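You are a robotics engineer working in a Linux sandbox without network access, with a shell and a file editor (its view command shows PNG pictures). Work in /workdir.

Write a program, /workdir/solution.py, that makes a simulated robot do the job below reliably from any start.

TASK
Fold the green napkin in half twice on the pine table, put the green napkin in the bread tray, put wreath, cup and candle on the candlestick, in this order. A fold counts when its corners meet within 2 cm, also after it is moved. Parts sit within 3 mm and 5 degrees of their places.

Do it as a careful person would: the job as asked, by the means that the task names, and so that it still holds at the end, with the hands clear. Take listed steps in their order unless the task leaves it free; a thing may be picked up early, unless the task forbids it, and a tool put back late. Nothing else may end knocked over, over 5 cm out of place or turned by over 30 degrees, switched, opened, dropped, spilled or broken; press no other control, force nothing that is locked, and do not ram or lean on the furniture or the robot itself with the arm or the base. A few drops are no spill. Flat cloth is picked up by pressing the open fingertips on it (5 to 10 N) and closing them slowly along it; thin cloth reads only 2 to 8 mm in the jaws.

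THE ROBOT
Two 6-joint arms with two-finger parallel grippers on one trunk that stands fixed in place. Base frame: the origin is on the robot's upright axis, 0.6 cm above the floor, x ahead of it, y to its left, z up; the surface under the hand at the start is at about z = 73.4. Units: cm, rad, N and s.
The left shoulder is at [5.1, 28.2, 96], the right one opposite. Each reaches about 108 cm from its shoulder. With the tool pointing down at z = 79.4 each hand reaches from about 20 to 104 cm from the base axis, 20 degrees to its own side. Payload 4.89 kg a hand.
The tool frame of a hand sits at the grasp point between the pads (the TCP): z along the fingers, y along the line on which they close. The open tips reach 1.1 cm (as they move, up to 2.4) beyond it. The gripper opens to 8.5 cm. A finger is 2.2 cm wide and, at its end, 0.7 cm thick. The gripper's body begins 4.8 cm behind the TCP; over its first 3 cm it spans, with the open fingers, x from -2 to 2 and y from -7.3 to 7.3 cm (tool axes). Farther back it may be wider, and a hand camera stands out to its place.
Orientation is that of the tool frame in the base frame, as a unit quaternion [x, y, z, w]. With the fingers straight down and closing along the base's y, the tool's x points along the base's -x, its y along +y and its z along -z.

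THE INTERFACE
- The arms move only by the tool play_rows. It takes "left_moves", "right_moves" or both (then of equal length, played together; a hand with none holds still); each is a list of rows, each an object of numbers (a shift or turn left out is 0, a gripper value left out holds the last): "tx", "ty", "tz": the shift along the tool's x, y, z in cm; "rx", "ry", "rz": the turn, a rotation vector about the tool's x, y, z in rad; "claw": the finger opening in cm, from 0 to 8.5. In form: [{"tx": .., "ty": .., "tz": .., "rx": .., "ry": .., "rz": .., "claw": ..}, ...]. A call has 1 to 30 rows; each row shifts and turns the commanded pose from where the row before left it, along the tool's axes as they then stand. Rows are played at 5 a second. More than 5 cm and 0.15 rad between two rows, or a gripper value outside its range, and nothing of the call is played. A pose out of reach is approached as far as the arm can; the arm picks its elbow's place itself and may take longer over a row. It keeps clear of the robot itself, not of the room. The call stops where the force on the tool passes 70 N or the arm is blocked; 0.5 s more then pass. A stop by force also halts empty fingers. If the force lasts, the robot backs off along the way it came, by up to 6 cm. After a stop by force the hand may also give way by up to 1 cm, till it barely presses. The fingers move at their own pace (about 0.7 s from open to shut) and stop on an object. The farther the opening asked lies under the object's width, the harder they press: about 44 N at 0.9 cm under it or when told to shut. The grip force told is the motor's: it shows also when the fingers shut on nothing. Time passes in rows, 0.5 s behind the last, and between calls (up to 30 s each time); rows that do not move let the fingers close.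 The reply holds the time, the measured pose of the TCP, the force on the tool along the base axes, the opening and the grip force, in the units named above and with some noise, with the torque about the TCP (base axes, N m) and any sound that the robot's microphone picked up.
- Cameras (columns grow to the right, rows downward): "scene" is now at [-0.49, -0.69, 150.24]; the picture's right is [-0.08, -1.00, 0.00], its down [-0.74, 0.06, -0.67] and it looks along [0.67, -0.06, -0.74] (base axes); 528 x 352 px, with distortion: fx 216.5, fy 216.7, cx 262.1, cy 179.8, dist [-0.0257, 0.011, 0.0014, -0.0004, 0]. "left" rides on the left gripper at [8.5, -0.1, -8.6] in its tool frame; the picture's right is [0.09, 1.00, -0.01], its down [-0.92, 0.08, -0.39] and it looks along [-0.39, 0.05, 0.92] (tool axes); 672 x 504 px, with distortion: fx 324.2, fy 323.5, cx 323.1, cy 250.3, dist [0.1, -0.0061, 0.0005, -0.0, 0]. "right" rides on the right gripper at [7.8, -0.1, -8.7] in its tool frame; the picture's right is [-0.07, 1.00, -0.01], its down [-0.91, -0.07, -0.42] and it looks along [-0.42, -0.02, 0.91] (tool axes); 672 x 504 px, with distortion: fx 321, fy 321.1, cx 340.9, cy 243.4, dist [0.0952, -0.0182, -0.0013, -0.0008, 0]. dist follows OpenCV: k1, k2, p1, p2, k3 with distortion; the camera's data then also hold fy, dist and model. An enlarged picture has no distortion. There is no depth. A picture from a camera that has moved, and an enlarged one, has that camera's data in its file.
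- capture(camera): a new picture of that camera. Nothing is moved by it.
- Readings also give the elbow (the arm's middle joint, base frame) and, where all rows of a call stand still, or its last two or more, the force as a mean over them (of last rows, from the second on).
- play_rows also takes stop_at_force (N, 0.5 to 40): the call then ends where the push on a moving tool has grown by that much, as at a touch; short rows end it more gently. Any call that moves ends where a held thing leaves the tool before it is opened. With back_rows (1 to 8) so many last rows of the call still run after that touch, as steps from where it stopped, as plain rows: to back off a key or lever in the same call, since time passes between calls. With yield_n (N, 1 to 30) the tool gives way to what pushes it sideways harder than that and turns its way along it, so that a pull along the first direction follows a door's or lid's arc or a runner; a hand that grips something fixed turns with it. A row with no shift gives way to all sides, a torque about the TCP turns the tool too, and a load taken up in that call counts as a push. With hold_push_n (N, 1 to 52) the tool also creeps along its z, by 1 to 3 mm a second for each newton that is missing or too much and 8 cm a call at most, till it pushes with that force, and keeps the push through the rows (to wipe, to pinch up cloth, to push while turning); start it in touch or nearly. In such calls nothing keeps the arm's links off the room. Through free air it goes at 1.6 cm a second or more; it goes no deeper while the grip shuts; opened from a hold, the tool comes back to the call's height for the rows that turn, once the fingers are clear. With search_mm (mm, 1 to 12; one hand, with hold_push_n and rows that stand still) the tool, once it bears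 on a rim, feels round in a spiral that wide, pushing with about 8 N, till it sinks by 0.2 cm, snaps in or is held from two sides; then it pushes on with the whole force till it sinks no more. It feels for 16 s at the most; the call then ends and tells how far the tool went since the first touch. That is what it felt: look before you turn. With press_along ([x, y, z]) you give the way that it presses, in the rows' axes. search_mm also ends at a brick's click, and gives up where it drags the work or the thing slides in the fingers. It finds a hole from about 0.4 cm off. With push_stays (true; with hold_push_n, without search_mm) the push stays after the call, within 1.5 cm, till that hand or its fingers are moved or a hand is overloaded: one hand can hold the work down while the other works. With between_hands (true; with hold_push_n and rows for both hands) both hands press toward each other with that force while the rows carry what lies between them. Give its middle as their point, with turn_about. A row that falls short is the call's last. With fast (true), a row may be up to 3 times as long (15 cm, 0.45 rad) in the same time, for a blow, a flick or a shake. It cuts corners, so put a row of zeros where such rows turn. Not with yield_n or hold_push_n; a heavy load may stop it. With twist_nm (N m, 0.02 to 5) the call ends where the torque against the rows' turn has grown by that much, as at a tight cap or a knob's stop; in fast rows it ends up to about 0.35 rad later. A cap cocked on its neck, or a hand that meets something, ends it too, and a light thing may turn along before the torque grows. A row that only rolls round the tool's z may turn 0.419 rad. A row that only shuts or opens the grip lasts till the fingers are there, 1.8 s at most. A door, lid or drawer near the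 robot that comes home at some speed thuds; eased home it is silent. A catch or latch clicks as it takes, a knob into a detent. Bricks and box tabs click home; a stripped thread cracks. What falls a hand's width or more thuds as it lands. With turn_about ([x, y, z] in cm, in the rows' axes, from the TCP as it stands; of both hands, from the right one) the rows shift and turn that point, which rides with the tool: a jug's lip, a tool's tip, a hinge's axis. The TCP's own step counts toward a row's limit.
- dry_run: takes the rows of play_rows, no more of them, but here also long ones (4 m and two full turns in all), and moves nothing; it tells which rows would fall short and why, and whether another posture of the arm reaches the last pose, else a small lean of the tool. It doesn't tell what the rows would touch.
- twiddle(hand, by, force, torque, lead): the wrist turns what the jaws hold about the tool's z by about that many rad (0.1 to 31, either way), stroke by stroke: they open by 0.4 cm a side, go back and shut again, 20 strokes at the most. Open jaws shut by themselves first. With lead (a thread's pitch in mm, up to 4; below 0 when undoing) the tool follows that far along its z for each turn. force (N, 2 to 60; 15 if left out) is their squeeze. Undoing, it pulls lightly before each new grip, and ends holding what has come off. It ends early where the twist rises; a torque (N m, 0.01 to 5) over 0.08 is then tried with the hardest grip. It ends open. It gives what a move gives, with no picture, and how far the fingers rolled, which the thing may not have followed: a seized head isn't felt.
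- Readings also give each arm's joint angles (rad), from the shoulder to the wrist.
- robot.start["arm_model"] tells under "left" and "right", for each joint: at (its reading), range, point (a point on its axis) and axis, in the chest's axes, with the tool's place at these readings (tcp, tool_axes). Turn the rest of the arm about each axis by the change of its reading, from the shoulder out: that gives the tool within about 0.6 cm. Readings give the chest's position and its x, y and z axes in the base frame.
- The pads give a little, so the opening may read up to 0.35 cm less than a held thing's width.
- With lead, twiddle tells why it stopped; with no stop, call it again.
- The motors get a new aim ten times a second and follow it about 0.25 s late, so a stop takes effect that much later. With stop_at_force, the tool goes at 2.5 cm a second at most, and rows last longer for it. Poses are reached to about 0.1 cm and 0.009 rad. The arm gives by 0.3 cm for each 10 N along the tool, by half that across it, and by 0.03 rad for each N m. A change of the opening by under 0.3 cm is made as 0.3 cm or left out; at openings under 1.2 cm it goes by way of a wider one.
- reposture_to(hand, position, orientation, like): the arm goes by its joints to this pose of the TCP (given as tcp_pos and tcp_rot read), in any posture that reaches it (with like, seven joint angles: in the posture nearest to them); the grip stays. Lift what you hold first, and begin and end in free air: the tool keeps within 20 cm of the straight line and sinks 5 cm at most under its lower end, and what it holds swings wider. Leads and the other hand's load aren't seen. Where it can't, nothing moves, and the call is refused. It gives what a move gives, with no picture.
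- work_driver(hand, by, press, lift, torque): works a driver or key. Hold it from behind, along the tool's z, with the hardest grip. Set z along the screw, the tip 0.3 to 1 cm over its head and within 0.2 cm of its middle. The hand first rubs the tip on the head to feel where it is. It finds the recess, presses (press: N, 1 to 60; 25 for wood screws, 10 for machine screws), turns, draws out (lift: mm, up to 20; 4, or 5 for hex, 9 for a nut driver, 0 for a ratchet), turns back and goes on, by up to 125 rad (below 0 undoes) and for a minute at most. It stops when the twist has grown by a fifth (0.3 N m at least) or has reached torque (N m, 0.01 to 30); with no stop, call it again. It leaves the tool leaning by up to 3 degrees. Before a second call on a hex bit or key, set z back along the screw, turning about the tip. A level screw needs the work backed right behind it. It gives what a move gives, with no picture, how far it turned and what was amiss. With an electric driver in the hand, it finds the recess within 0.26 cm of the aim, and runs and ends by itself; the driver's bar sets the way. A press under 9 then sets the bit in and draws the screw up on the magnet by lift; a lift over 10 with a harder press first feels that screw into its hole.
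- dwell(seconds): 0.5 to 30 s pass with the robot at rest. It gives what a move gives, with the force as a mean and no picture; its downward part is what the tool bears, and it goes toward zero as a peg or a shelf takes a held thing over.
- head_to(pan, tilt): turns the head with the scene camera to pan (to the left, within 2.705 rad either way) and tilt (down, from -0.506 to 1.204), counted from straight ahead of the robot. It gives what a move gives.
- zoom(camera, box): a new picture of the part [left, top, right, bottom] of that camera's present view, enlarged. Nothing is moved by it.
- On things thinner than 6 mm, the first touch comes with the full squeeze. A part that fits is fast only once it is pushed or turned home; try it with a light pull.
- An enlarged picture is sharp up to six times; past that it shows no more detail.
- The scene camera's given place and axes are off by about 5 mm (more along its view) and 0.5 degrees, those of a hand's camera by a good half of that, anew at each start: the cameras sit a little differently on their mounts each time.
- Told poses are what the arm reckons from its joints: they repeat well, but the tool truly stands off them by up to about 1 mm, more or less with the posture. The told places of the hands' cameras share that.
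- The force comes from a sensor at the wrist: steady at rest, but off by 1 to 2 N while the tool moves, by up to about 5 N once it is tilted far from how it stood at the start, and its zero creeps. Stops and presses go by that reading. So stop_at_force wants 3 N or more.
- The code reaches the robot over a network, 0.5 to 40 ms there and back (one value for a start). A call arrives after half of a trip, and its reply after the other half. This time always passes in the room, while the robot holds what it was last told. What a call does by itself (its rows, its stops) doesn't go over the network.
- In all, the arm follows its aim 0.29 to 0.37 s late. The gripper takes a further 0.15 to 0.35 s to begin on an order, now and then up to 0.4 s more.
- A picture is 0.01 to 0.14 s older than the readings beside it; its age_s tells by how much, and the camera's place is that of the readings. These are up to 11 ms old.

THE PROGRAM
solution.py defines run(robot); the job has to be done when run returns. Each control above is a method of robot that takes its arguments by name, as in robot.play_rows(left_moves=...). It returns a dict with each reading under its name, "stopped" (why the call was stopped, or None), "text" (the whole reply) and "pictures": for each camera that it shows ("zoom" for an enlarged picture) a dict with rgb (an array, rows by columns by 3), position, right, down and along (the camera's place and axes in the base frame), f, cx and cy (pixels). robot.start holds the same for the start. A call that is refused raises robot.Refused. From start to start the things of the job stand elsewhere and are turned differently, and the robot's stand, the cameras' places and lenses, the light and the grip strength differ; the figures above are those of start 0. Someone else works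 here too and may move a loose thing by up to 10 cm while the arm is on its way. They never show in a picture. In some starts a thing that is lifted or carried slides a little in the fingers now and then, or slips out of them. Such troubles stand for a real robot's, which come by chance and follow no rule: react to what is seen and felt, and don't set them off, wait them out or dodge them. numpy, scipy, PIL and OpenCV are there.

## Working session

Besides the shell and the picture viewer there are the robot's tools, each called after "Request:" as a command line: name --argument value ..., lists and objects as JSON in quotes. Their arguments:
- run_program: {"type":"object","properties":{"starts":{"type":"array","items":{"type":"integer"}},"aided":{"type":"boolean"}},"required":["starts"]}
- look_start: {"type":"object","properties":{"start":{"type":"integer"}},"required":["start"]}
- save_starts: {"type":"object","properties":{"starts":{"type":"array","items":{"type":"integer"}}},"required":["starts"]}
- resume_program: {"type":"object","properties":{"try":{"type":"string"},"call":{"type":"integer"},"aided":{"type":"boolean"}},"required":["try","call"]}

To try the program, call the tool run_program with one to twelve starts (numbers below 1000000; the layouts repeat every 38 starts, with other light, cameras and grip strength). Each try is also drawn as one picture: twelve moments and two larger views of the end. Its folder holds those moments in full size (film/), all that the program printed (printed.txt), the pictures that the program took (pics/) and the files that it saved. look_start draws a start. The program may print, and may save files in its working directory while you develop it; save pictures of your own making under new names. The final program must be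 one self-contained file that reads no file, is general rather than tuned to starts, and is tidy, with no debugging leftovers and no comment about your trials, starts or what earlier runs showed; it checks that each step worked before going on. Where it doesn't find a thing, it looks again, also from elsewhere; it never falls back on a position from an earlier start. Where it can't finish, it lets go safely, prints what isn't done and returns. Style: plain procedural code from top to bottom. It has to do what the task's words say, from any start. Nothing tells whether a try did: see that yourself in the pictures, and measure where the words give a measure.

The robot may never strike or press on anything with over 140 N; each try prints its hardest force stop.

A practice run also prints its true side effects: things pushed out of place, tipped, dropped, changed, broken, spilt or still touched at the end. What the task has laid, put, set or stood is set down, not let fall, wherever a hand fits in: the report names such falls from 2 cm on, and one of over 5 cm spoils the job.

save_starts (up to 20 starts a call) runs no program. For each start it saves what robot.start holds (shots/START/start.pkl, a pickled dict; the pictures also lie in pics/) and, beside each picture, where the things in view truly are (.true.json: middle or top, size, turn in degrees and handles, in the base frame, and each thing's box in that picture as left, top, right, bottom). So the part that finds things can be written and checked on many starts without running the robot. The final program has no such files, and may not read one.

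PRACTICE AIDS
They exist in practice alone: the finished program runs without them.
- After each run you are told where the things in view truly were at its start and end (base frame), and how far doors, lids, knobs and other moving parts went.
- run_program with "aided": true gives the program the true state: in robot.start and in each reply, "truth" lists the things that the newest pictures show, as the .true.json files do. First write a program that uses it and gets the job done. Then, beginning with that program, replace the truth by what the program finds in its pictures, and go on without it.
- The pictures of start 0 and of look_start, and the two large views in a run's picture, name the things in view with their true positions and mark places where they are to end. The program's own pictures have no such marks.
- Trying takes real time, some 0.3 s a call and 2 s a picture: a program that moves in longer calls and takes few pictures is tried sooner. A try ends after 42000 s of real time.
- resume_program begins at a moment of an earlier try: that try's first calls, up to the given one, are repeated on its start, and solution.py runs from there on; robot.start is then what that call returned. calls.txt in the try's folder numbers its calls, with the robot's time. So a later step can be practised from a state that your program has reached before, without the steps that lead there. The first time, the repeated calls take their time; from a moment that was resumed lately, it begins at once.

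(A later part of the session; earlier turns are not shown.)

```bash
cd /workdir/dev && cat src/00_head.py src/25_things.py src/90_run.py
```

```text
"""Folds the napkin twice, lays it in the tray, and puts wreath, cup and candle on the candlestick.

Lengths are in cm and angles in rad. Places are given in the table frame: its origin lies on the
near edge of the table top, x points across the table away from the robot, y to the left, z up.
"""
from types import SimpleNamespace

import cv2
import numpy as np
from scipy import ndimage
from scipy.optimize import least_squares
from scipy.signal import fftconvolve
from scipy.spatial.transform import Rotation

HANDS = ("left", "right")
CAMERAS = ("scene", *HANDS)
SIDE = {"left": 1, "right": -1}
UP = np.array([0.0, 0.0, 1.0])
DOWN = np.diag([-1.0, 1.0, -1.0])   # tool axes with the fingers straight down
CLEAR = 16.0                        # height at which a hand passes over everything on the table
PITCH = 0.25                        # spacing of the points on a map of the table
SLANT = 0.67                        # lean that puts a hand's camera straight above its fingertips

# Nominal shapes. A round thing is known by a circle (radius, height) and by its colour in a band of radii;
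# all its circular edges lie in the range of rims. A seat's height is a share of the candlestick's.
STICK = SimpleNamespace(name="candlestick", radius=4.8, height=0.3, colour="brass", band=(0.0, 4.6), rims=(4.4, 5.2))
WREATH = SimpleNamespace(name="wreath", radius=2.2, height=1.5, colour="leaf", band=(2.2, 4.0), rims=(1.85, 2.8),
                         width=5.2, grip=1.15, seat=0.10)
CUP = SimpleNamespace(name="cup", radius=2.65, height=1.5, colour="grey", band=(1.2, 2.7), rims=(2.2, 2.95),
                      width=5.4, grip=0.95, seat=0.74)
SOCKET_RIMS = (0.95, 1.45)
CANDLE_WIDTH = 2.1
NAPKIN_WIDTH = 40.0
NAPKIN_COLOUR = np.array([0.735, 1.0, 0.64])

# Where to look from: a hand at this offset from the middle of the work area, or the scene camera (None).
CLOTH_VIEWS = [None, (0, 10), (0, -10)]
TRAY_VIEWS = [None, (0, -30), (-10, -20), (5, -15)]
PART_VIEWS = [(0, 29), None, (-12, 20), (12, 20), (0, 0), (0, -25)]




# ---------------------------------------------------------------- finding things

def table_map(job, picture, z):
    """A picture redrawn as seen from straight above, and sorted by colour against the table top's own."""
    points = grid(at_height(job.middle, z), 70, PITCH)
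    rgb = cv2.GaussianBlur(colours(job, picture, points), (3, 3), 0)
    tints = np.log(rgb + 8) @ np.array([[1, -1, 0], [0, 1, -1], [0, 1, 0]]).T
    wood = tints[is_wood(rgb) & np.all(np.abs(points - job.middle)[..., :2] < [24, 42], axis=-1)]
    usual = np.median(wood[wood[:, 2] >= np.median(wood[:, 2])], axis=0) if len(wood) else np.nan
    redder, yellower, lighter = np.moveaxis(tints - usual, -1, 0)
    bare = (np.abs(redder) < 0.1) & (np.abs(yellower) < 0.12) & (lighter > -0.45)
    return points, rgb, {
        "cloth": ndimage.binary_closing(is_green(rgb), np.ones((15, 15))) & ~bare,   # with its pale stripes
        "leaf": (redder < -0.26) & (yellower > -0.25),
        "grey": (redder < -0.04) & (redder + yellower < -0.15) & ~is_green(rgb),
        "brass": (redder > -0.15) & (yellower > -0.05),
        "red": (redder > 0.22) & (redder > yellower + 0.15),
        "dark": (lighter < -0.62) & ~is_green(rgb) & (points[..., 0] > 0),
        "bare": bare,
    }


def read_map(job, values, points):
    cells = np.moveaxis(points - job.middle, -1, 0)[:2] / PITCH + len(values) // 2
    return ndimage.map_coordinates(values, cells, order=1, mode="nearest")


def in_work_area(job, points):
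    return np.all(np.abs(points - job.middle)[..., :2] < [40, 55], axis=-1)


def find_patch(job, picture, colour, width, length, z):
    """The rectangle round the patch of this colour that comes closest to the given size, or None."""
    points, _, masks = table_map(job, picture, z)
    rim = min(0.3 * width, 6.0)
    closed = cv2.morphologyEx(masks[colour].astype(np.uint8), cv2.MORPH_CLOSE, np.ones([1 + 2 * round(rim / 2)] * 2))
    cores, count = ndimage.label(ndimage.distance_transform_edt(ndimage.binary_fill_holes(closed)) * PITCH > rim)
    best, least = None, 0.5
    for label in range(1, count + 1):
        corners = box_round(points[cores == label], rim)
        misfit = np.abs(np.log(np.sort(side_lengths(corners)[:2]) / [width, length])).sum()
        if misfit < least and in_work_area(job, corners.mean(axis=0)):
            best, least = corners, misfit
    return best


def find_tray(job, picture):
    """The square that has a dark band inside it and bare table round it, or None."""
    points, _, masks = table_map(job, picture, 1.5)
    shade = ndimage.gaussian_filter(np.float32(masks["dark"]) - masks["bare"], 1.5)
    best, most = None, 0.9
    for heading in np.arange(-np.pi / 4, np.pi / 4, 0.03):
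        places = moved(points[::2, ::2], job.middle, heading, 0)
        turned = read_map(job, shade, places)
        sums = {cells: cv2.boxFilter(turned, -1, (cells, cells), normalize=False) for cells in range(43, 74, 2)}
        allowed = in_work_area(job, places)
        for cells in range(51, 66, 2):
            score = allowed * (2 * sums[cells] - sums[cells - 8] - sums[cells + 8]) / (16 * cells)
            if score.max() > most:
                most, width = score.max(), 2 * PITCH * cells
                best = rectangle(places.reshape(-1, 3)[score.argmax()], heading, width, width)
    job.dbg = most  #DBG
    return best


def roundness(rgb, radii, pitch):
    """For each radius and each place on a map, how well edges follow all quarters of that circle (at most 1)."""
    slopes = np.gradient(cv2.GaussianBlur(np.log(rgb + 15), (0, 0), 0.8), axis=(0, 1))
    edges = np.nan_to_num(((slopes[0] + 1j * slopes[1]) ** 2).sum(axis=2))
    edges /= np.abs(edges) + 0.002
    offsets = np.round(grid(np.zeros(3), int(max(radii) / pitch) + 3, 1)) @ [1, 1j, 0]
    scores = []
    for radius in radii:
        arc = np.exp(-(np.abs(offsets) - radius / pitch) ** 2) * (offsets.real > 0) * (offsets.imag >= 0)
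        quarters = [np.rot90(arc / arc.sum(), k) * np.exp(-2j * np.angle(offsets)) for k in range(4)]
        scores.append(np.min([fftconvolve(edges, quarter, "same").real for quarter in quarters], axis=0))
    return np.array(scores)


def find_round_thing(job, picture, thing):
    """Roughly where a round thing stands on the table beside the napkin, or None."""
    points, rgb, masks = table_map(job, picture, thing.height)
    wreathed = thing is STICK and job.wreathed
    distance = np.linalg.norm(grid(np.zeros(3), 5, PITCH), axis=-1)
    band = (distance >= thing.band[0]) & (distance <= thing.band[1])
    score = roundness(rgb, thing.radius * np.array([0.93, 1, 1.07]), PITCH).max(axis=0)
    score *= fftconvolve(masks["leaf" if wreathed else thing.colour], band / band.sum(), "same")
    score *= in_work_area(job, points) & (outside(points, job.napkin) > 1)
    if thing is not STICK:
        score *= np.linalg.norm((points - job.socket)[..., :2], axis=-1) > 3
    return points.reshape(-1, 3)[score.argmax()] if score.max() > (0.13 if wreathed else 0.3) else None


def concentricity(job, picture, centre, rims):
    """How well the edges along spokes from a centre fall on the same radii."""
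    spokes = circle(0, 1, 120)[:, None] * np.arange(*rims, 0.02)[:, None]
    rgb = ndimage.gaussian_filter1d(np.log(colours(job, picture, centre + spokes) + 15), 0.8, axis=1)
    edges = np.nan_to_num((np.gradient(rgb, axis=1) ** 2).sum(axis=2))
    return ((edges / (edges + 0.0005)).mean(axis=0) ** 3).sum()


def find_circles(job, picture, guess, rims, spread):
    """The common middle of level circles near a guess and the radius of the clearest, or None."""
    pitch = 0.025 + 0.006 * rims[1]
    points, radii = grid(guess, rims[1] + spread + 0.2, pitch), np.arange(*rims, pitch)
    score = np.maximum(roundness(colours(job, picture, points), radii, pitch) - 0.3, 0)
    score *= np.linalg.norm(points - guess, axis=-1) < spread
    row, column = np.unravel_index((score ** 2).sum(axis=0).argmax(), score.shape[1:])
    job.dbg = score[:, row, column].max() + 0.3  #DBG
    if not score.any():
        return None
    centre = points[row, column]
    for half, step in ((0.3, 0.06), (0.06, 0.02)):
        centre = max(grid(centre, half, step).reshape(-1, 3), key=lambda place: concentricity(job, picture, place, rims))
    return centre, radii[score[:, row, column].argmax()]


def look_for_circles(job, camera, guess, rims, spread):
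    return find_circles(job, look(job, camera, circle(guess, rims[1] + spread + 0.5)), guess, rims, spread)


def look_at_table(job):
    return look(job, "scene", rectangle(job.middle, 0, 74, 116))


def look_from_above(job, offset):
    """A hand camera's picture from high above a place this far from the middle of the work area."""
    hand = "left" if offset[1] >= 0 else "right"
    park(job, [other for other in HANDS if other != hand])
    rise(job, [hand])
    move(job, {hand: (at_height(job.middle[:2] + offset, 33), turn_z(-SIDE[hand] * np.pi / 2) @ DOWN)}, claw=8.5)
    return look(job, hand)


def search(job, name, offsets, finder, *description):
    """Looks for a thing from one viewpoint after another. An offset of None stands for the scene camera."""
    for offset in offsets:
        if offset is None:
            park(job)
        found = finder(job, look_at_table(job) if offset is None else look_from_above(job, offset), *description)
        if found is not None:
            return found
        print("  not seen", name, offset)  #DBG
    raise RuntimeError(f"the {name} was not found")


# ---------------------------------------------------------------- the job

def let_go_safely(job):
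    """Sets down whatever the hands still hold."""
    put_back(job)
    for hand in HANDS:
        if holds_cloth(job, [hand]):
            shift(job, [hand], (3.5 - pose(job, hand)[0][2]) * UP, step=0.5, stop_at_force=4)
            set_claw(job, hand, 4)


def run(robot):
    job = SimpleNamespace(robot=robot, now=robot.start, origin=np.array([0, 0, 73.8]), axes=np.eye(3),
                          middle=np.array([65.0, 0, 0]), socket=None, wreathed=False, picked_at=None,
                          gains=dict.fromkeys(CAMERAS, 1.0), mount_error=dict.fromkeys(CAMERAS, np.zeros(6)))
    job.robot = Spy(robot); variant(job)  #DBG
    steps = [("finding the table and the napkin", survey), ("the first fold", fold_first), ("the second fold", fold_second),
             ("napkin in the tray", put_in_tray), ("wreath on the candlestick", put_wreath),
             ("cup on the candlestick", put_cup), ("candle in the candlestick", put_candle)]
    steps = steps[:V.get("steps", 7)]  #DBG
    try:
        while steps:
            steps[0][1](job)
            steps.pop(0)
    except (RuntimeError, robot.Refused) as trouble:
        print(f"Stopped because {trouble}. Not done: {', '.join(name for name, _ in steps)}.")
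        print(traceback.format_exc())  #DBG
        let_go_safely(job)
    park(job)
```

```bash
cd /workdir/dev && cat src/40_cloth.py
```

```text
# ---------------------------------------------------------------- sliding the napkin

def pin_hem(job, contact, axes):
    """Presses the left fingers on the cloth, as near to the tray as they come down beside its rim."""
    for inset in (1.2, 1.7, 2.2, 2.7, 4):
        move(job, {"left": tips_at(contact + [0, inset, 3.5], axes)}, step=1.2, claw=0)
        if not shift(job, ["left"], -2.8 * UP, step=0.3, stop_at_force=3):
            break
    play(job, {"left": [{}] * 4}, hold_push_n=18, push_stays=True, press_along=(-UP @ axes).tolist())
    print("  pin", inset, pose(job, "left")[0] + 2.46 * axes[:, 2] - contact)  #DBG


def free_napkin(job):
    """Where the tray touches the napkin, the hem may be caught in it. Then holds the hem down and eases the tray off."""
    tray = search(job, "tray", TRAY_VIEWS, find_tray)
    hem = np.linspace(*job.napkin[1:3], 81)[3:-3]
    print("  tray gap", outside(hem, tray).min(), hem[outside(hem, tray).argmin()])  #DBG
    if outside(hem, tray).min() > 0.3:
        return
    contact = at_height(hem[outside(hem, tray).argmin()], 0)
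    axes, centre = turn_z(tray_heading(tray)), at_height(tray.mean(axis=0), 1.1)
    wall = np.sign((contact - centre) @ axes[:, 0]) * (side_lengths(tray)[0] / 2 - 1)
    grips = {"left": tips_at(contact + [0, 1.2, 0], turn_x(-0.25) @ DOWN),
             "right": tips_at(centre + axes @ [wall, -3, 0], axes @ turn_z(np.pi / 2) @ DOWN)}
    if not in_reach(job, {hand: [grip] for hand, grip in grips.items()}):
        print("  ENDED no reach")  #DBG
        return
    hover(job, grips)
    unloaded = job.now["right_wrist_force"][1]
    move(job, {"right": grips["right"]}, step=1, stop_at_force=6)
    pin_hem(job, contact, grips["left"][1])
    napkin_truth(job, "  pull pinned")  #DBG
    set_claw(job, "right", 0)
    napkin_truth(job, "  pull shut", job.now["right_wrist_force"])  #DBG
    place, axes = pose(job, "right")
    for pull in np.arange(0.15, 3.5, 0.15):   # slowly, since a hard pull leaves pleats in the cloth
        move(job, {"right": (place - [0, pull, 0], axes)}, step=0.05)
        strain = job.now["right_wrist_force"][1] - unloaded
        job.now = job.robot.dwell(seconds=10)
        napkin_truth(job, "  pull", job.now["left_wrist_force"], job.now["right_wrist_force"], unloaded)  #DBG
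        if pull > 0.7 and strain < 2.5:
            break
    look(job, "left")  #DBG
    shift(job, ["right"], np.array([0, -1, 0]), step=0.1)
    napkin_truth(job, "  pull end", job.now["right_wrist_force"])  #DBG
    set_claw(job, "right", 4)
    shift(job, HANDS, 3 * UP, step=1)


def look_round(job):
    """Notes where the candlestick stands, and maps how far each place is from the nearest thing beside the napkin."""
    job.socket = at_height(search(job, STICK.name, [None, *PART_VIEWS], find_round_thing, STICK), 2 * STICK.radius)
    park(job)
    points, _, masks = table_map(job, look_at_table(job), 0.8)
    free = masks["bare"] | (outside(points, job.napkin) < 1) & ~masks["dark"] | (points[..., 0] < 1)
    taken = ndimage.binary_opening(~free, iterations=2)
    job.room = (ndimage.distance_transform_edt(~taken) - ndimage.distance_transform_edt(taken)) * PITCH


def plan_slide(job, turn, forward):
    """Shifts for the steps of a turn about the napkin's middle that keep it off the things round it."""
    centre = job.napkin.mean(axis=0)
    count = int(np.ceil(max(abs(turn) / 0.057, abs(forward) / 0.9, 4)))
    hem = np.vstack([np.linspace(*side, 20) for side in sides(job.napkin)])
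    detours, steps = grid(np.zeros(3), 10, 0.5), grid(np.zeros(3), 1, 0.5)
    effort = 0.5 * (steps ** 2).sum(axis=2)
    costs = [1e6 * np.any(detours, axis=2)]
    for share in np.arange(1, count + 1) / count:
        points = moved(hem, centre, turn * share, [forward * share, 0, 0]) + detours[:, :, None]
        room = read_map(job, job.room, points).min(axis=2)
        crowding = np.maximum(2.5 - room, 0) ** 2 + np.maximum(-3 - points[..., 0].min(axis=2), 0) ** 2
        costs.append(ndimage.grey_erosion(costs[-1], structure=-effort, mode="nearest") + crowding)
    aside = 0.02 * (centre[1] + detours[..., 1]) ** 2   # both hands reach best straight ahead
    way = [detours.reshape(-1, 3)[np.argmin(costs[-1] + aside + 1e6 * np.abs(detours[..., 0]))]]
    for cost in costs[-2::-1]:
        step = detours - way[0]
        total = cost + 0.5 * (step ** 2).sum(axis=2) + 1e6 * (np.abs(step).max(axis=2) > 1)
        way.insert(0, detours.reshape(-1, 3)[np.argmin(total)])
    way = np.array(way)
    way[1:-1] = (way[:-2] + way[1:-1] + way[2:]) / 3
    print("  plan", turn, forward, way[count // 3, :2], way[-1, :2], costs[-1][20].min())  #DBG
    return [(turn * k / count, detour + [forward * k / count, 0, 0]) for k, detour in enumerate(way)]


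def near_hem(corners):
    """The middle of the side that is to go over the table's edge, and the heading from there into the cloth."""
    return (corners[0] + corners[1]) / 2, heading_of(corners[3] - corners[0])


def near_corner(corners):
    """The corner that is to go over the table's edge, and the heading from there into the cloth."""
    return corners[0], heading_of(sum((corners[k] - corners[0]) / np.linalg.norm(corners[k] - corners[0]) for k in (1, 3)))


def hover(job, presses):
    """Brings the half-open hands over the places where they are to press."""
    rise(job, presses)
    for z in (CLEAR - 2, 7):
        move(job, {hand: (place + z * UP, axes) for hand, (place, axes) in presses.items()}, claw=6)


def riding_on_napkin(job, poses, way, z=0):
    """The paths of hands that go along with the sliding napkin, raised by z."""
    centre = job.napkin.mean(axis=0)
    return {hand: [(moved(place, centre, angle, by + z * UP), turn_z(angle) @ axes) for angle, by in way]
            for hand, (place, axes) in poses.items()}


def slide(job, presses, way):
    """Presses the fingertips lightly on the napkin, and turns and shifts it on the table."""
    move(job, presses, step=1.2, claw=6)
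    paths = riding_on_napkin(job, {hand: pose(job, hand) for hand in presses}, way)
    follow(job, paths, hold_push_n=4.5)
    reached = np.argmin([np.linalg.norm(place - pose(job, "right")[0]) for place, _ in paths["right"]])
    job.napkin = moved(job.napkin, job.napkin.mean(axis=0), *way[reached])
    shift(job, presses, 7 * UP, step=3)


def slide_to_edge(job, leading_part, overhang, choices):
    """Slides the napkin till a part of it sticks out over the table's edge.

    Each choice gives the hands' spots on the cloth as a place (x, y) and a yaw, counted from that part.
    """
    slides = 0
    for _ in range(10):
        find_napkin(job)
        napkin_truth(job, "~slide", job.napkin[:, :2].round(1), job.dbg)  #DBG
        anchor, heading = leading_part(job.napkin)
        front = job.napkin[job.napkin[:, 0] < anchor[0] + 5, 0]
        if np.abs(front + overhang).max() < 0.3 + 0.15 * slides and abs(heading) < 0.1:
            napkin_truth(job, "at edge", slides)  #DBG
            return
        way = plan_slide(job, -heading, -moved(anchor, job.napkin.mean(axis=0), -heading, 0)[0] - overhang - 0.2)
        for spots in choices:
            presses = {hand: tips_at(at_height(anchor, 0.3) + turn_z(heading) @ [x, y, 0], turn_z(heading + yaw) @ DOWN, 6)
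                       for hand, (x, y, yaw) in spots.items()}
            if in_reach(job, riding_on_napkin(job, presses, way[::len(way) // 8 + 1], 7)):
                break
        print("  spots", spots)  #DBG
        if any(np.linalg.norm(pose(job, hand)[0] - presses[hand][0] - 7 * UP) > 2 for hand in presses):
            hover(job, presses)
        else:
            slide(job, presses, way)
            slides += 1
    raise RuntimeError("the napkin could not be brought to the table's edge")


# ---------------------------------------------------------------- folding

def jaws_at(hand, point, tilt, skew=0.0, opening=0.0, heading=0.0):
    """The tool pose that has the jaws across a hem, with the near fingertip at a point (the far one if opening < 0).

    Tilt leans the fingers along the heading; skew leans them outward, which lifts the camera at the outer side.
    """
    frame = turn_z(heading) @ turn_y(-tilt)
    axes = frame @ turn_x(SIDE[hand] * skew) @ turn_z(-SIDE[hand] * np.pi / 2) @ DOWN
    return tips_at(point + frame @ [opening / 2, 0, 0.9 * abs(np.sin(skew))], axes, abs(opening))


def scoop(job, grips, overhang):
    """Brings one finger of each hand up under the cloth that sticks out over the edge, and shuts the other on it."""
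    def at(x, z, opening):
        return {hand: jaws_at(hand, np.array([x, grip.y, z]), 0.65, grip.skew, opening) for hand, grip in grips.items()}

    move(job, at(-overhang - 1.4, 6, 8), claw=8)
    move(job, at(-overhang - 1.4, -overhang - 0.7, 8), step=2.5)
    move(job, at(-0.6, -overhang - 0.7, 8), step=1)
    move(job, at(-0.6, 0.5, 8), step=0.7)
    openings = [7, 6, 5, 4, 3, 2, 0, 0, 0, 0]
    follow(job, {hand: [at(0.2 - 0.1 * opening, 0.5, opening)[hand] for opening in openings] for hand in grips}, openings)


def holds_cloth(job, hands):
    return all(0.05 < gap(job, hand) < 1 for hand in hands)


def on_hem(left_end, right_end, inset):
    """The point of a hem that lies this far from its left end, or from its right end if the inset is negative."""
    return (left_end if inset > 0 else right_end) + inset * along(heading_of(right_end - left_end))


def choose_grip(job, hand, inset, least_skew):
    """Where a hand takes the near hem, and leans that keep the whole fold in reach and clear of the candlestick."""
    x, y, _ = on_hem(*job.napkin[:2], inset)
    leans = [(skew, tilt) for skew in least_skew + np.arange(0, 0.75, 0.1) for tilt in np.arange(-0.7, 0.05, 0.1)]
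    for skew, tilt in sorted(leans, key=sum):
        way = [(-3.6, 6, 0.65, 8), (-3.6, -2.9, 0.65, 8), (0, 16, 0.3, 0), (22, 7, tilt, 0), (26, 1, tilt, 0),
               (30, 1, tilt, 0), (34.5, 2, tilt, 0), (33.5, 8, tilt / 2, 0)]
        poses = [jaws_at(hand, np.array([ahead, y, z]), lean, skew, opening) for ahead, z, lean, opening in way]
        if clear_of_stick(job, poses) and in_reach(job, {hand: poses}):
            print("  grip", hand, y, -x, skew, tilt)  #DBG
            return SimpleNamespace(y=y, depth=-x, inset=inset, skew=skew, tilt=tilt)
    raise RuntimeError("the napkin's hem is out of the hands' reach")


def take_hem(job, insets, least_skew):
    """Takes the near hem with both hands."""
    rise(job, HANDS)
    move(job, {hand: jaws_at(hand, np.array([4, job.napkin[:2, 1].mean() + 18 * SIDE[hand], 13]), 0.3) for hand in HANDS})
    grips = {hand: choose_grip(job, hand, inset, least_skew) for hand, inset in zip(HANDS, insets)}
    scoop(job, grips, 2)
    napkin_truth(job, "~closed", gap(job, "left"), gap(job, "right"))  #DBG
    return grips


def hem_to(job, grips, x, z):
    move(job, {hand: jaws_at(hand, np.array([x, grip.y, z]), 0.3, grip.skew) for hand, grip in grips.items()}, step=1.5)


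def lay_back(job, grips):
    """Lays the hem down again, lets go, and draws the whole napkin back onto the table."""
    hem_to(job, grips, max(job.napkin[0, 0] + 2, -7), 1)
    play(job, {hand: [{"claw": 3}, {}, {}] for hand in HANDS})
    shift(job, HANDS, np.array([-3, 0, 5]), step=1)
    for _ in range(3):
        park(job)
        find_napkin(job)
        napkin_truth(job, "drawn back", job.napkin[:, :2].round(1), job.dbg)  #DBG
        if job.napkin[:, 0].min() > 2:
            return
        presses = {"right": tips_at(at_height([0.1, 0.1, 0.4, 0.4] @ job.napkin, 0.3), DOWN, 6)}
        hover(job, presses)
        slide(job, presses, plan_slide(job, -near_hem(job.napkin)[1], 4 - job.napkin[:, 0].min()))


def over_hem(hand, grip, lower, x, z, tilt=1.0, opening=0.0):
    """The pose that holds the upper hem x past the far hem of the lower half, with a share of the grip's tilt."""
    point = at_height(on_hem(lower[3], lower[2], grip.inset), z) + (x - grip.depth - 0.1) * along(near_hem(lower)[1])
    return jaws_at(hand, point, tilt * grip.tilt, grip.skew, -opening)


def carry_hem(job, grips, lower, way, claw=None):
    follow(job, {hand: [over_hem(hand, grip, lower, *point) for point in way] for hand, grip in grips.items()}, claw)


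def hem_miss(job, grips, far_hem):
    """By how much the hands' cameras see the lower hem ahead of the upper one, which reaches up into the fingers."""
    misses = []
    for hand, grip in grips.items():
        place, axes = pose(job, hand)
        ahead = hem_points(job, look(job, hand), *far_hem, 3.5) - place - tip_reach(0) * axes[:, 2]
        ahead = ahead[np.abs(ahead[:, 1]) < 8, 0]
        if len(ahead):
            misses.append(np.median(ahead) - grip.depth - 0.45)
        print("  hem ahead", hand, len(ahead), misses[-1] if len(ahead) else None)  #DBG
    return np.mean(misses) if misses else 0.0


def meet_hems(job, grips, lower, aim):
    """Carries the hem over in an arc, then draws it on as long as that closes the gap. Returns its last place and miss."""
    arc = [(aim + 8.75 * (share + np.sin(share * np.pi / 2) - 2), 1.1 + 7.95 * (1 - share + np.cos(share * np.pi / 2)),
            min(1.5 * share, 1)) for share in np.arange(21) / 20]
    move(job, {hand: over_hem(hand, grip, lower, *arc[0]) for hand, grip in grips.items()}, step=1.5)
    carry_hem(job, grips, lower, arc[1:])
    miss = np.inf
    for draws_left in (3, 2, 1, 0):
        upper = lower + aim * along(near_hem(lower)[1])
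        before, miss = miss, hem_miss(job, grips, upper[2:])
        napkin_truth(job, "~laid", aim)  #DBG
        if not 0.3 < miss < before - 0.05 or not draws_left or aim > 4:
            return upper, miss
        way = np.linspace(aim, aim + min(miss, 1.5), 4)
        carry_hem(job, grips, lower, [(x, 1.1) for x in way[1:]])
        aim = way[-1]


def let_go_of_hem(job, grips, upper):
    """Draws the fingers out from between the layers and pats the corners flat."""
    stroke = [(0, 1.1), (0, 1.1), (0, 1.1), (0.5, 1.1), (1.2, 1.1), (2, 1.1), (3, 1.3), (4, 2.1), (4.5, 4)]
    carry_hem(job, grips, upper, [(0, 1.1, 1, 0.75)] + [(x, z, 1, 1.5) for x, z in stroke], 1.5)
    fold_truth(job)  #DBG
    for grip in grips.values():
        grip.inset -= np.sign(grip.inset)
    carry_hem(job, grips, upper, [(x, 4.5) for x in (3.5, 2, 1, 0.5)], 0)
    move(job, {hand: over_hem(hand, grip, upper, 1.2, 0) for hand, grip in grips.items()}, step=0.4, stop_at_force=4)
    move(job, {hand: over_hem(hand, grip, upper, 1.2, 8, 0.5) for hand, grip in grips.items()}, step=2)


def lay_over(job, grips):
    """Lays the held hem on the far one and lets go. False if a hand has lost it."""
    if not holds_cloth(job, HANDS):
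        return False
    job.napkin = job.napkin - [9, 0, 0]   # lifting the hem draws the rest along
    aim = 0.0
    aim = V.get("aim", aim)  #DBG
    for attempt in range(3):
        for x, z in [(20, 14), (7, 17), (0, 16)] if attempt else [(0, 16)]:
            hem_to(job, grips, x, z)
        lower = track_outline(job, (job.napkin + job.napkin[[3, 2, 2, 3]]) / 2, from_x=14)
        napkin_truth(job, "~lifted", lower is not None and lower[2:, :2].round(1), job.dbg)  #DBG
        if V.pop("drop", 0): set_claw(job, "right", 3); play(job, {"right": [{"tz": -2}] * 2}); set_claw(job, "right", 0)  #DBG
        if lower is None or not holds_cloth(job, HANDS):
            return False
        upper, miss = meet_hems(job, grips, lower, aim)
        if abs(miss) < 1.35 and holds_cloth(job, HANDS):
            break
        aim += 0.6 * miss
    let_go_of_hem(job, grips, upper)
    job.napkin = upper
    return True


def fold(job, spots, insets, least_skew):
    """Folds the napkin in half, its first side onto the opposite one. Then its left side counts as the first."""
    half = side_lengths(job.napkin) / [1, 2, 1, 2]
    for _ in range(3):
        look_round(job)
        slide_to_edge(job, near_hem, 2, spots)
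        grips = take_hem(job, insets, least_skew)
        if lay_over(job, grips):
            break
        lay_back(job, grips)
    park(job)
    find_napkin(job)
    fold_truth(job, side_lengths(job.napkin) - half)  #DBG
    if np.any(side_lengths(job.napkin) - half > [2.2, 1.4, 2.2, 1.4]):
        raise RuntimeError("the napkin's corners do not meet")
    job.napkin = np.roll(job.napkin, 1, axis=0)


def fold_first(job):
    V.update(V1)  #DBG
    free_napkin(job)
    fold(job, [{"left": (6.5, 14, -1), "right": (6.5, -14, 1)}], insets=(2, -2), least_skew=0)


def fold_second(job):
    V.update(V2)  #DBG
    spots = [{"left": (7, 3, 0.5), "right": (far, 3, 2.07)} for far in (33, 30, 27, 24, 22)]
    fold(job, spots, insets=(2.5, 15.7), least_skew=-0.15)


# ---------------------------------------------------------------- the tray

def tray_has_moved(job, tray):
    """Whether bare table shows where the tray stood."""
    points, _, masks = table_map(job, look_at_table(job), 1.5)
    print("  bare in tray", (ndimage.binary_opening(masks["bare"], iterations=2) & (outside(points, tray) < -1.5)).sum() * PITCH ** 2)  #DBG
    return (ndimage.binary_opening(masks["bare"], iterations=2) & (outside(points, tray) < -1.5)).sum() * PITCH ** 2 > 25


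def napkin_in_tray(job, tray):
    """Whether a square of cloth lies within the tray's rim."""
    cloth = find_patch(job, look_at_table(job), "cloth", NAPKIN_WIDTH / 2, NAPKIN_WIDTH / 2, 1.5)
    print("  in tray", cloth is not None and (outside(cloth, tray).round(1), side_lengths(cloth)[:2].round(1)))  #DBG
    return cloth is not None and outside(cloth, tray).max() < 0.5


def tray_heading(tray):
    return wrap(heading_of(tray[1] - tray[0]), np.pi / 2)


def over_tray(tray, x, z, tilt, opening=0.0):
    """The right hand's pose over the tray's diagonal, which runs from its near left to its far right corner."""
    heading = tray_heading(tray) - np.pi / 4
    return jaws_at("right", at_height(tray.mean(axis=0), z) + x * along(heading), tilt, 0, opening, heading)


def lay_in_tray(job, tray):
    """Lets the hanging napkin down in the tray's far corner, draws it out along the diagonal and lets go.

    The fingers end in line with the cloth, since a kink at their tips would make the corners stand apart.
    """
    x, z, tilt = -8.9, 4.6, 1.08
    for _ in range(4):
        move(job, {"right": over_tray(tray, 15, 30, 0.1)}, step=2.5)
        if not holds_cloth(job, ["right"]):
            return
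        seen = find_tray(job, look_at_table(job))
        if seen is not None:
            tray = seen
        check(job, "tray", tray.mean(axis=0), seen is not None, side_lengths(tray)[:2])  #DBG
        for point in [(15, 30, 0.1), (15, 26, 0.1), (-5, 6, 0.9), (x, z, tilt)]:
            move(job, {"right": over_tray(tray, *point)}, step=1.5)
        if not tray_has_moved(job, tray):
            break
    napkin_truth(job, "~laid")  #DBG
    stroke = [(0, 0), (0, 0), (0.5, 0), (1.2, 0), (2, 0), (3, 0.4), (4, 1.5), (5, 4)]
    way = [(x, z, tilt, 0.7)] + [(x - back, z + up, tilt, 1.5) for back, up in stroke]
    follow(job, {"right": [over_tray(tray, *point) for point in way]}, 1.5)
    fold_truth(job)  #DBG
    rise(job, ["right"])


def put_in_tray(job):
    """Carries the folded napkin by its four corners, so that they stay together."""
    for _ in range(4):
        tray = search(job, "tray", TRAY_VIEWS, find_tray)
        park(job)
        if napkin_in_tray(job, tray):
            look(job, "scene", tray); fold_truth(job); check(job, "napkin", tc(job, "tray") if fresh(job) else 0 * UP)  #DBG
            job.napkin = tray
            return
        look_round(job)
        slide_to_edge(job, near_corner, 3, [{"right": (9.5, 0, np.pi / 2)}])
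        y = job.napkin[0, 1]
        scoop(job, {"right": SimpleNamespace(y=y, skew=0)}, 3)
        napkin_truth(job, "closed", gap(job, "right"))  #DBG
        if holds_cloth(job, ["right"]):
            move(job, {"right": jaws_at("right", np.array([8, y, 30]), 0.2)}, step=2)
            lay_in_tray(job, tray)
    raise RuntimeError("the napkin does not lie in the tray")
```

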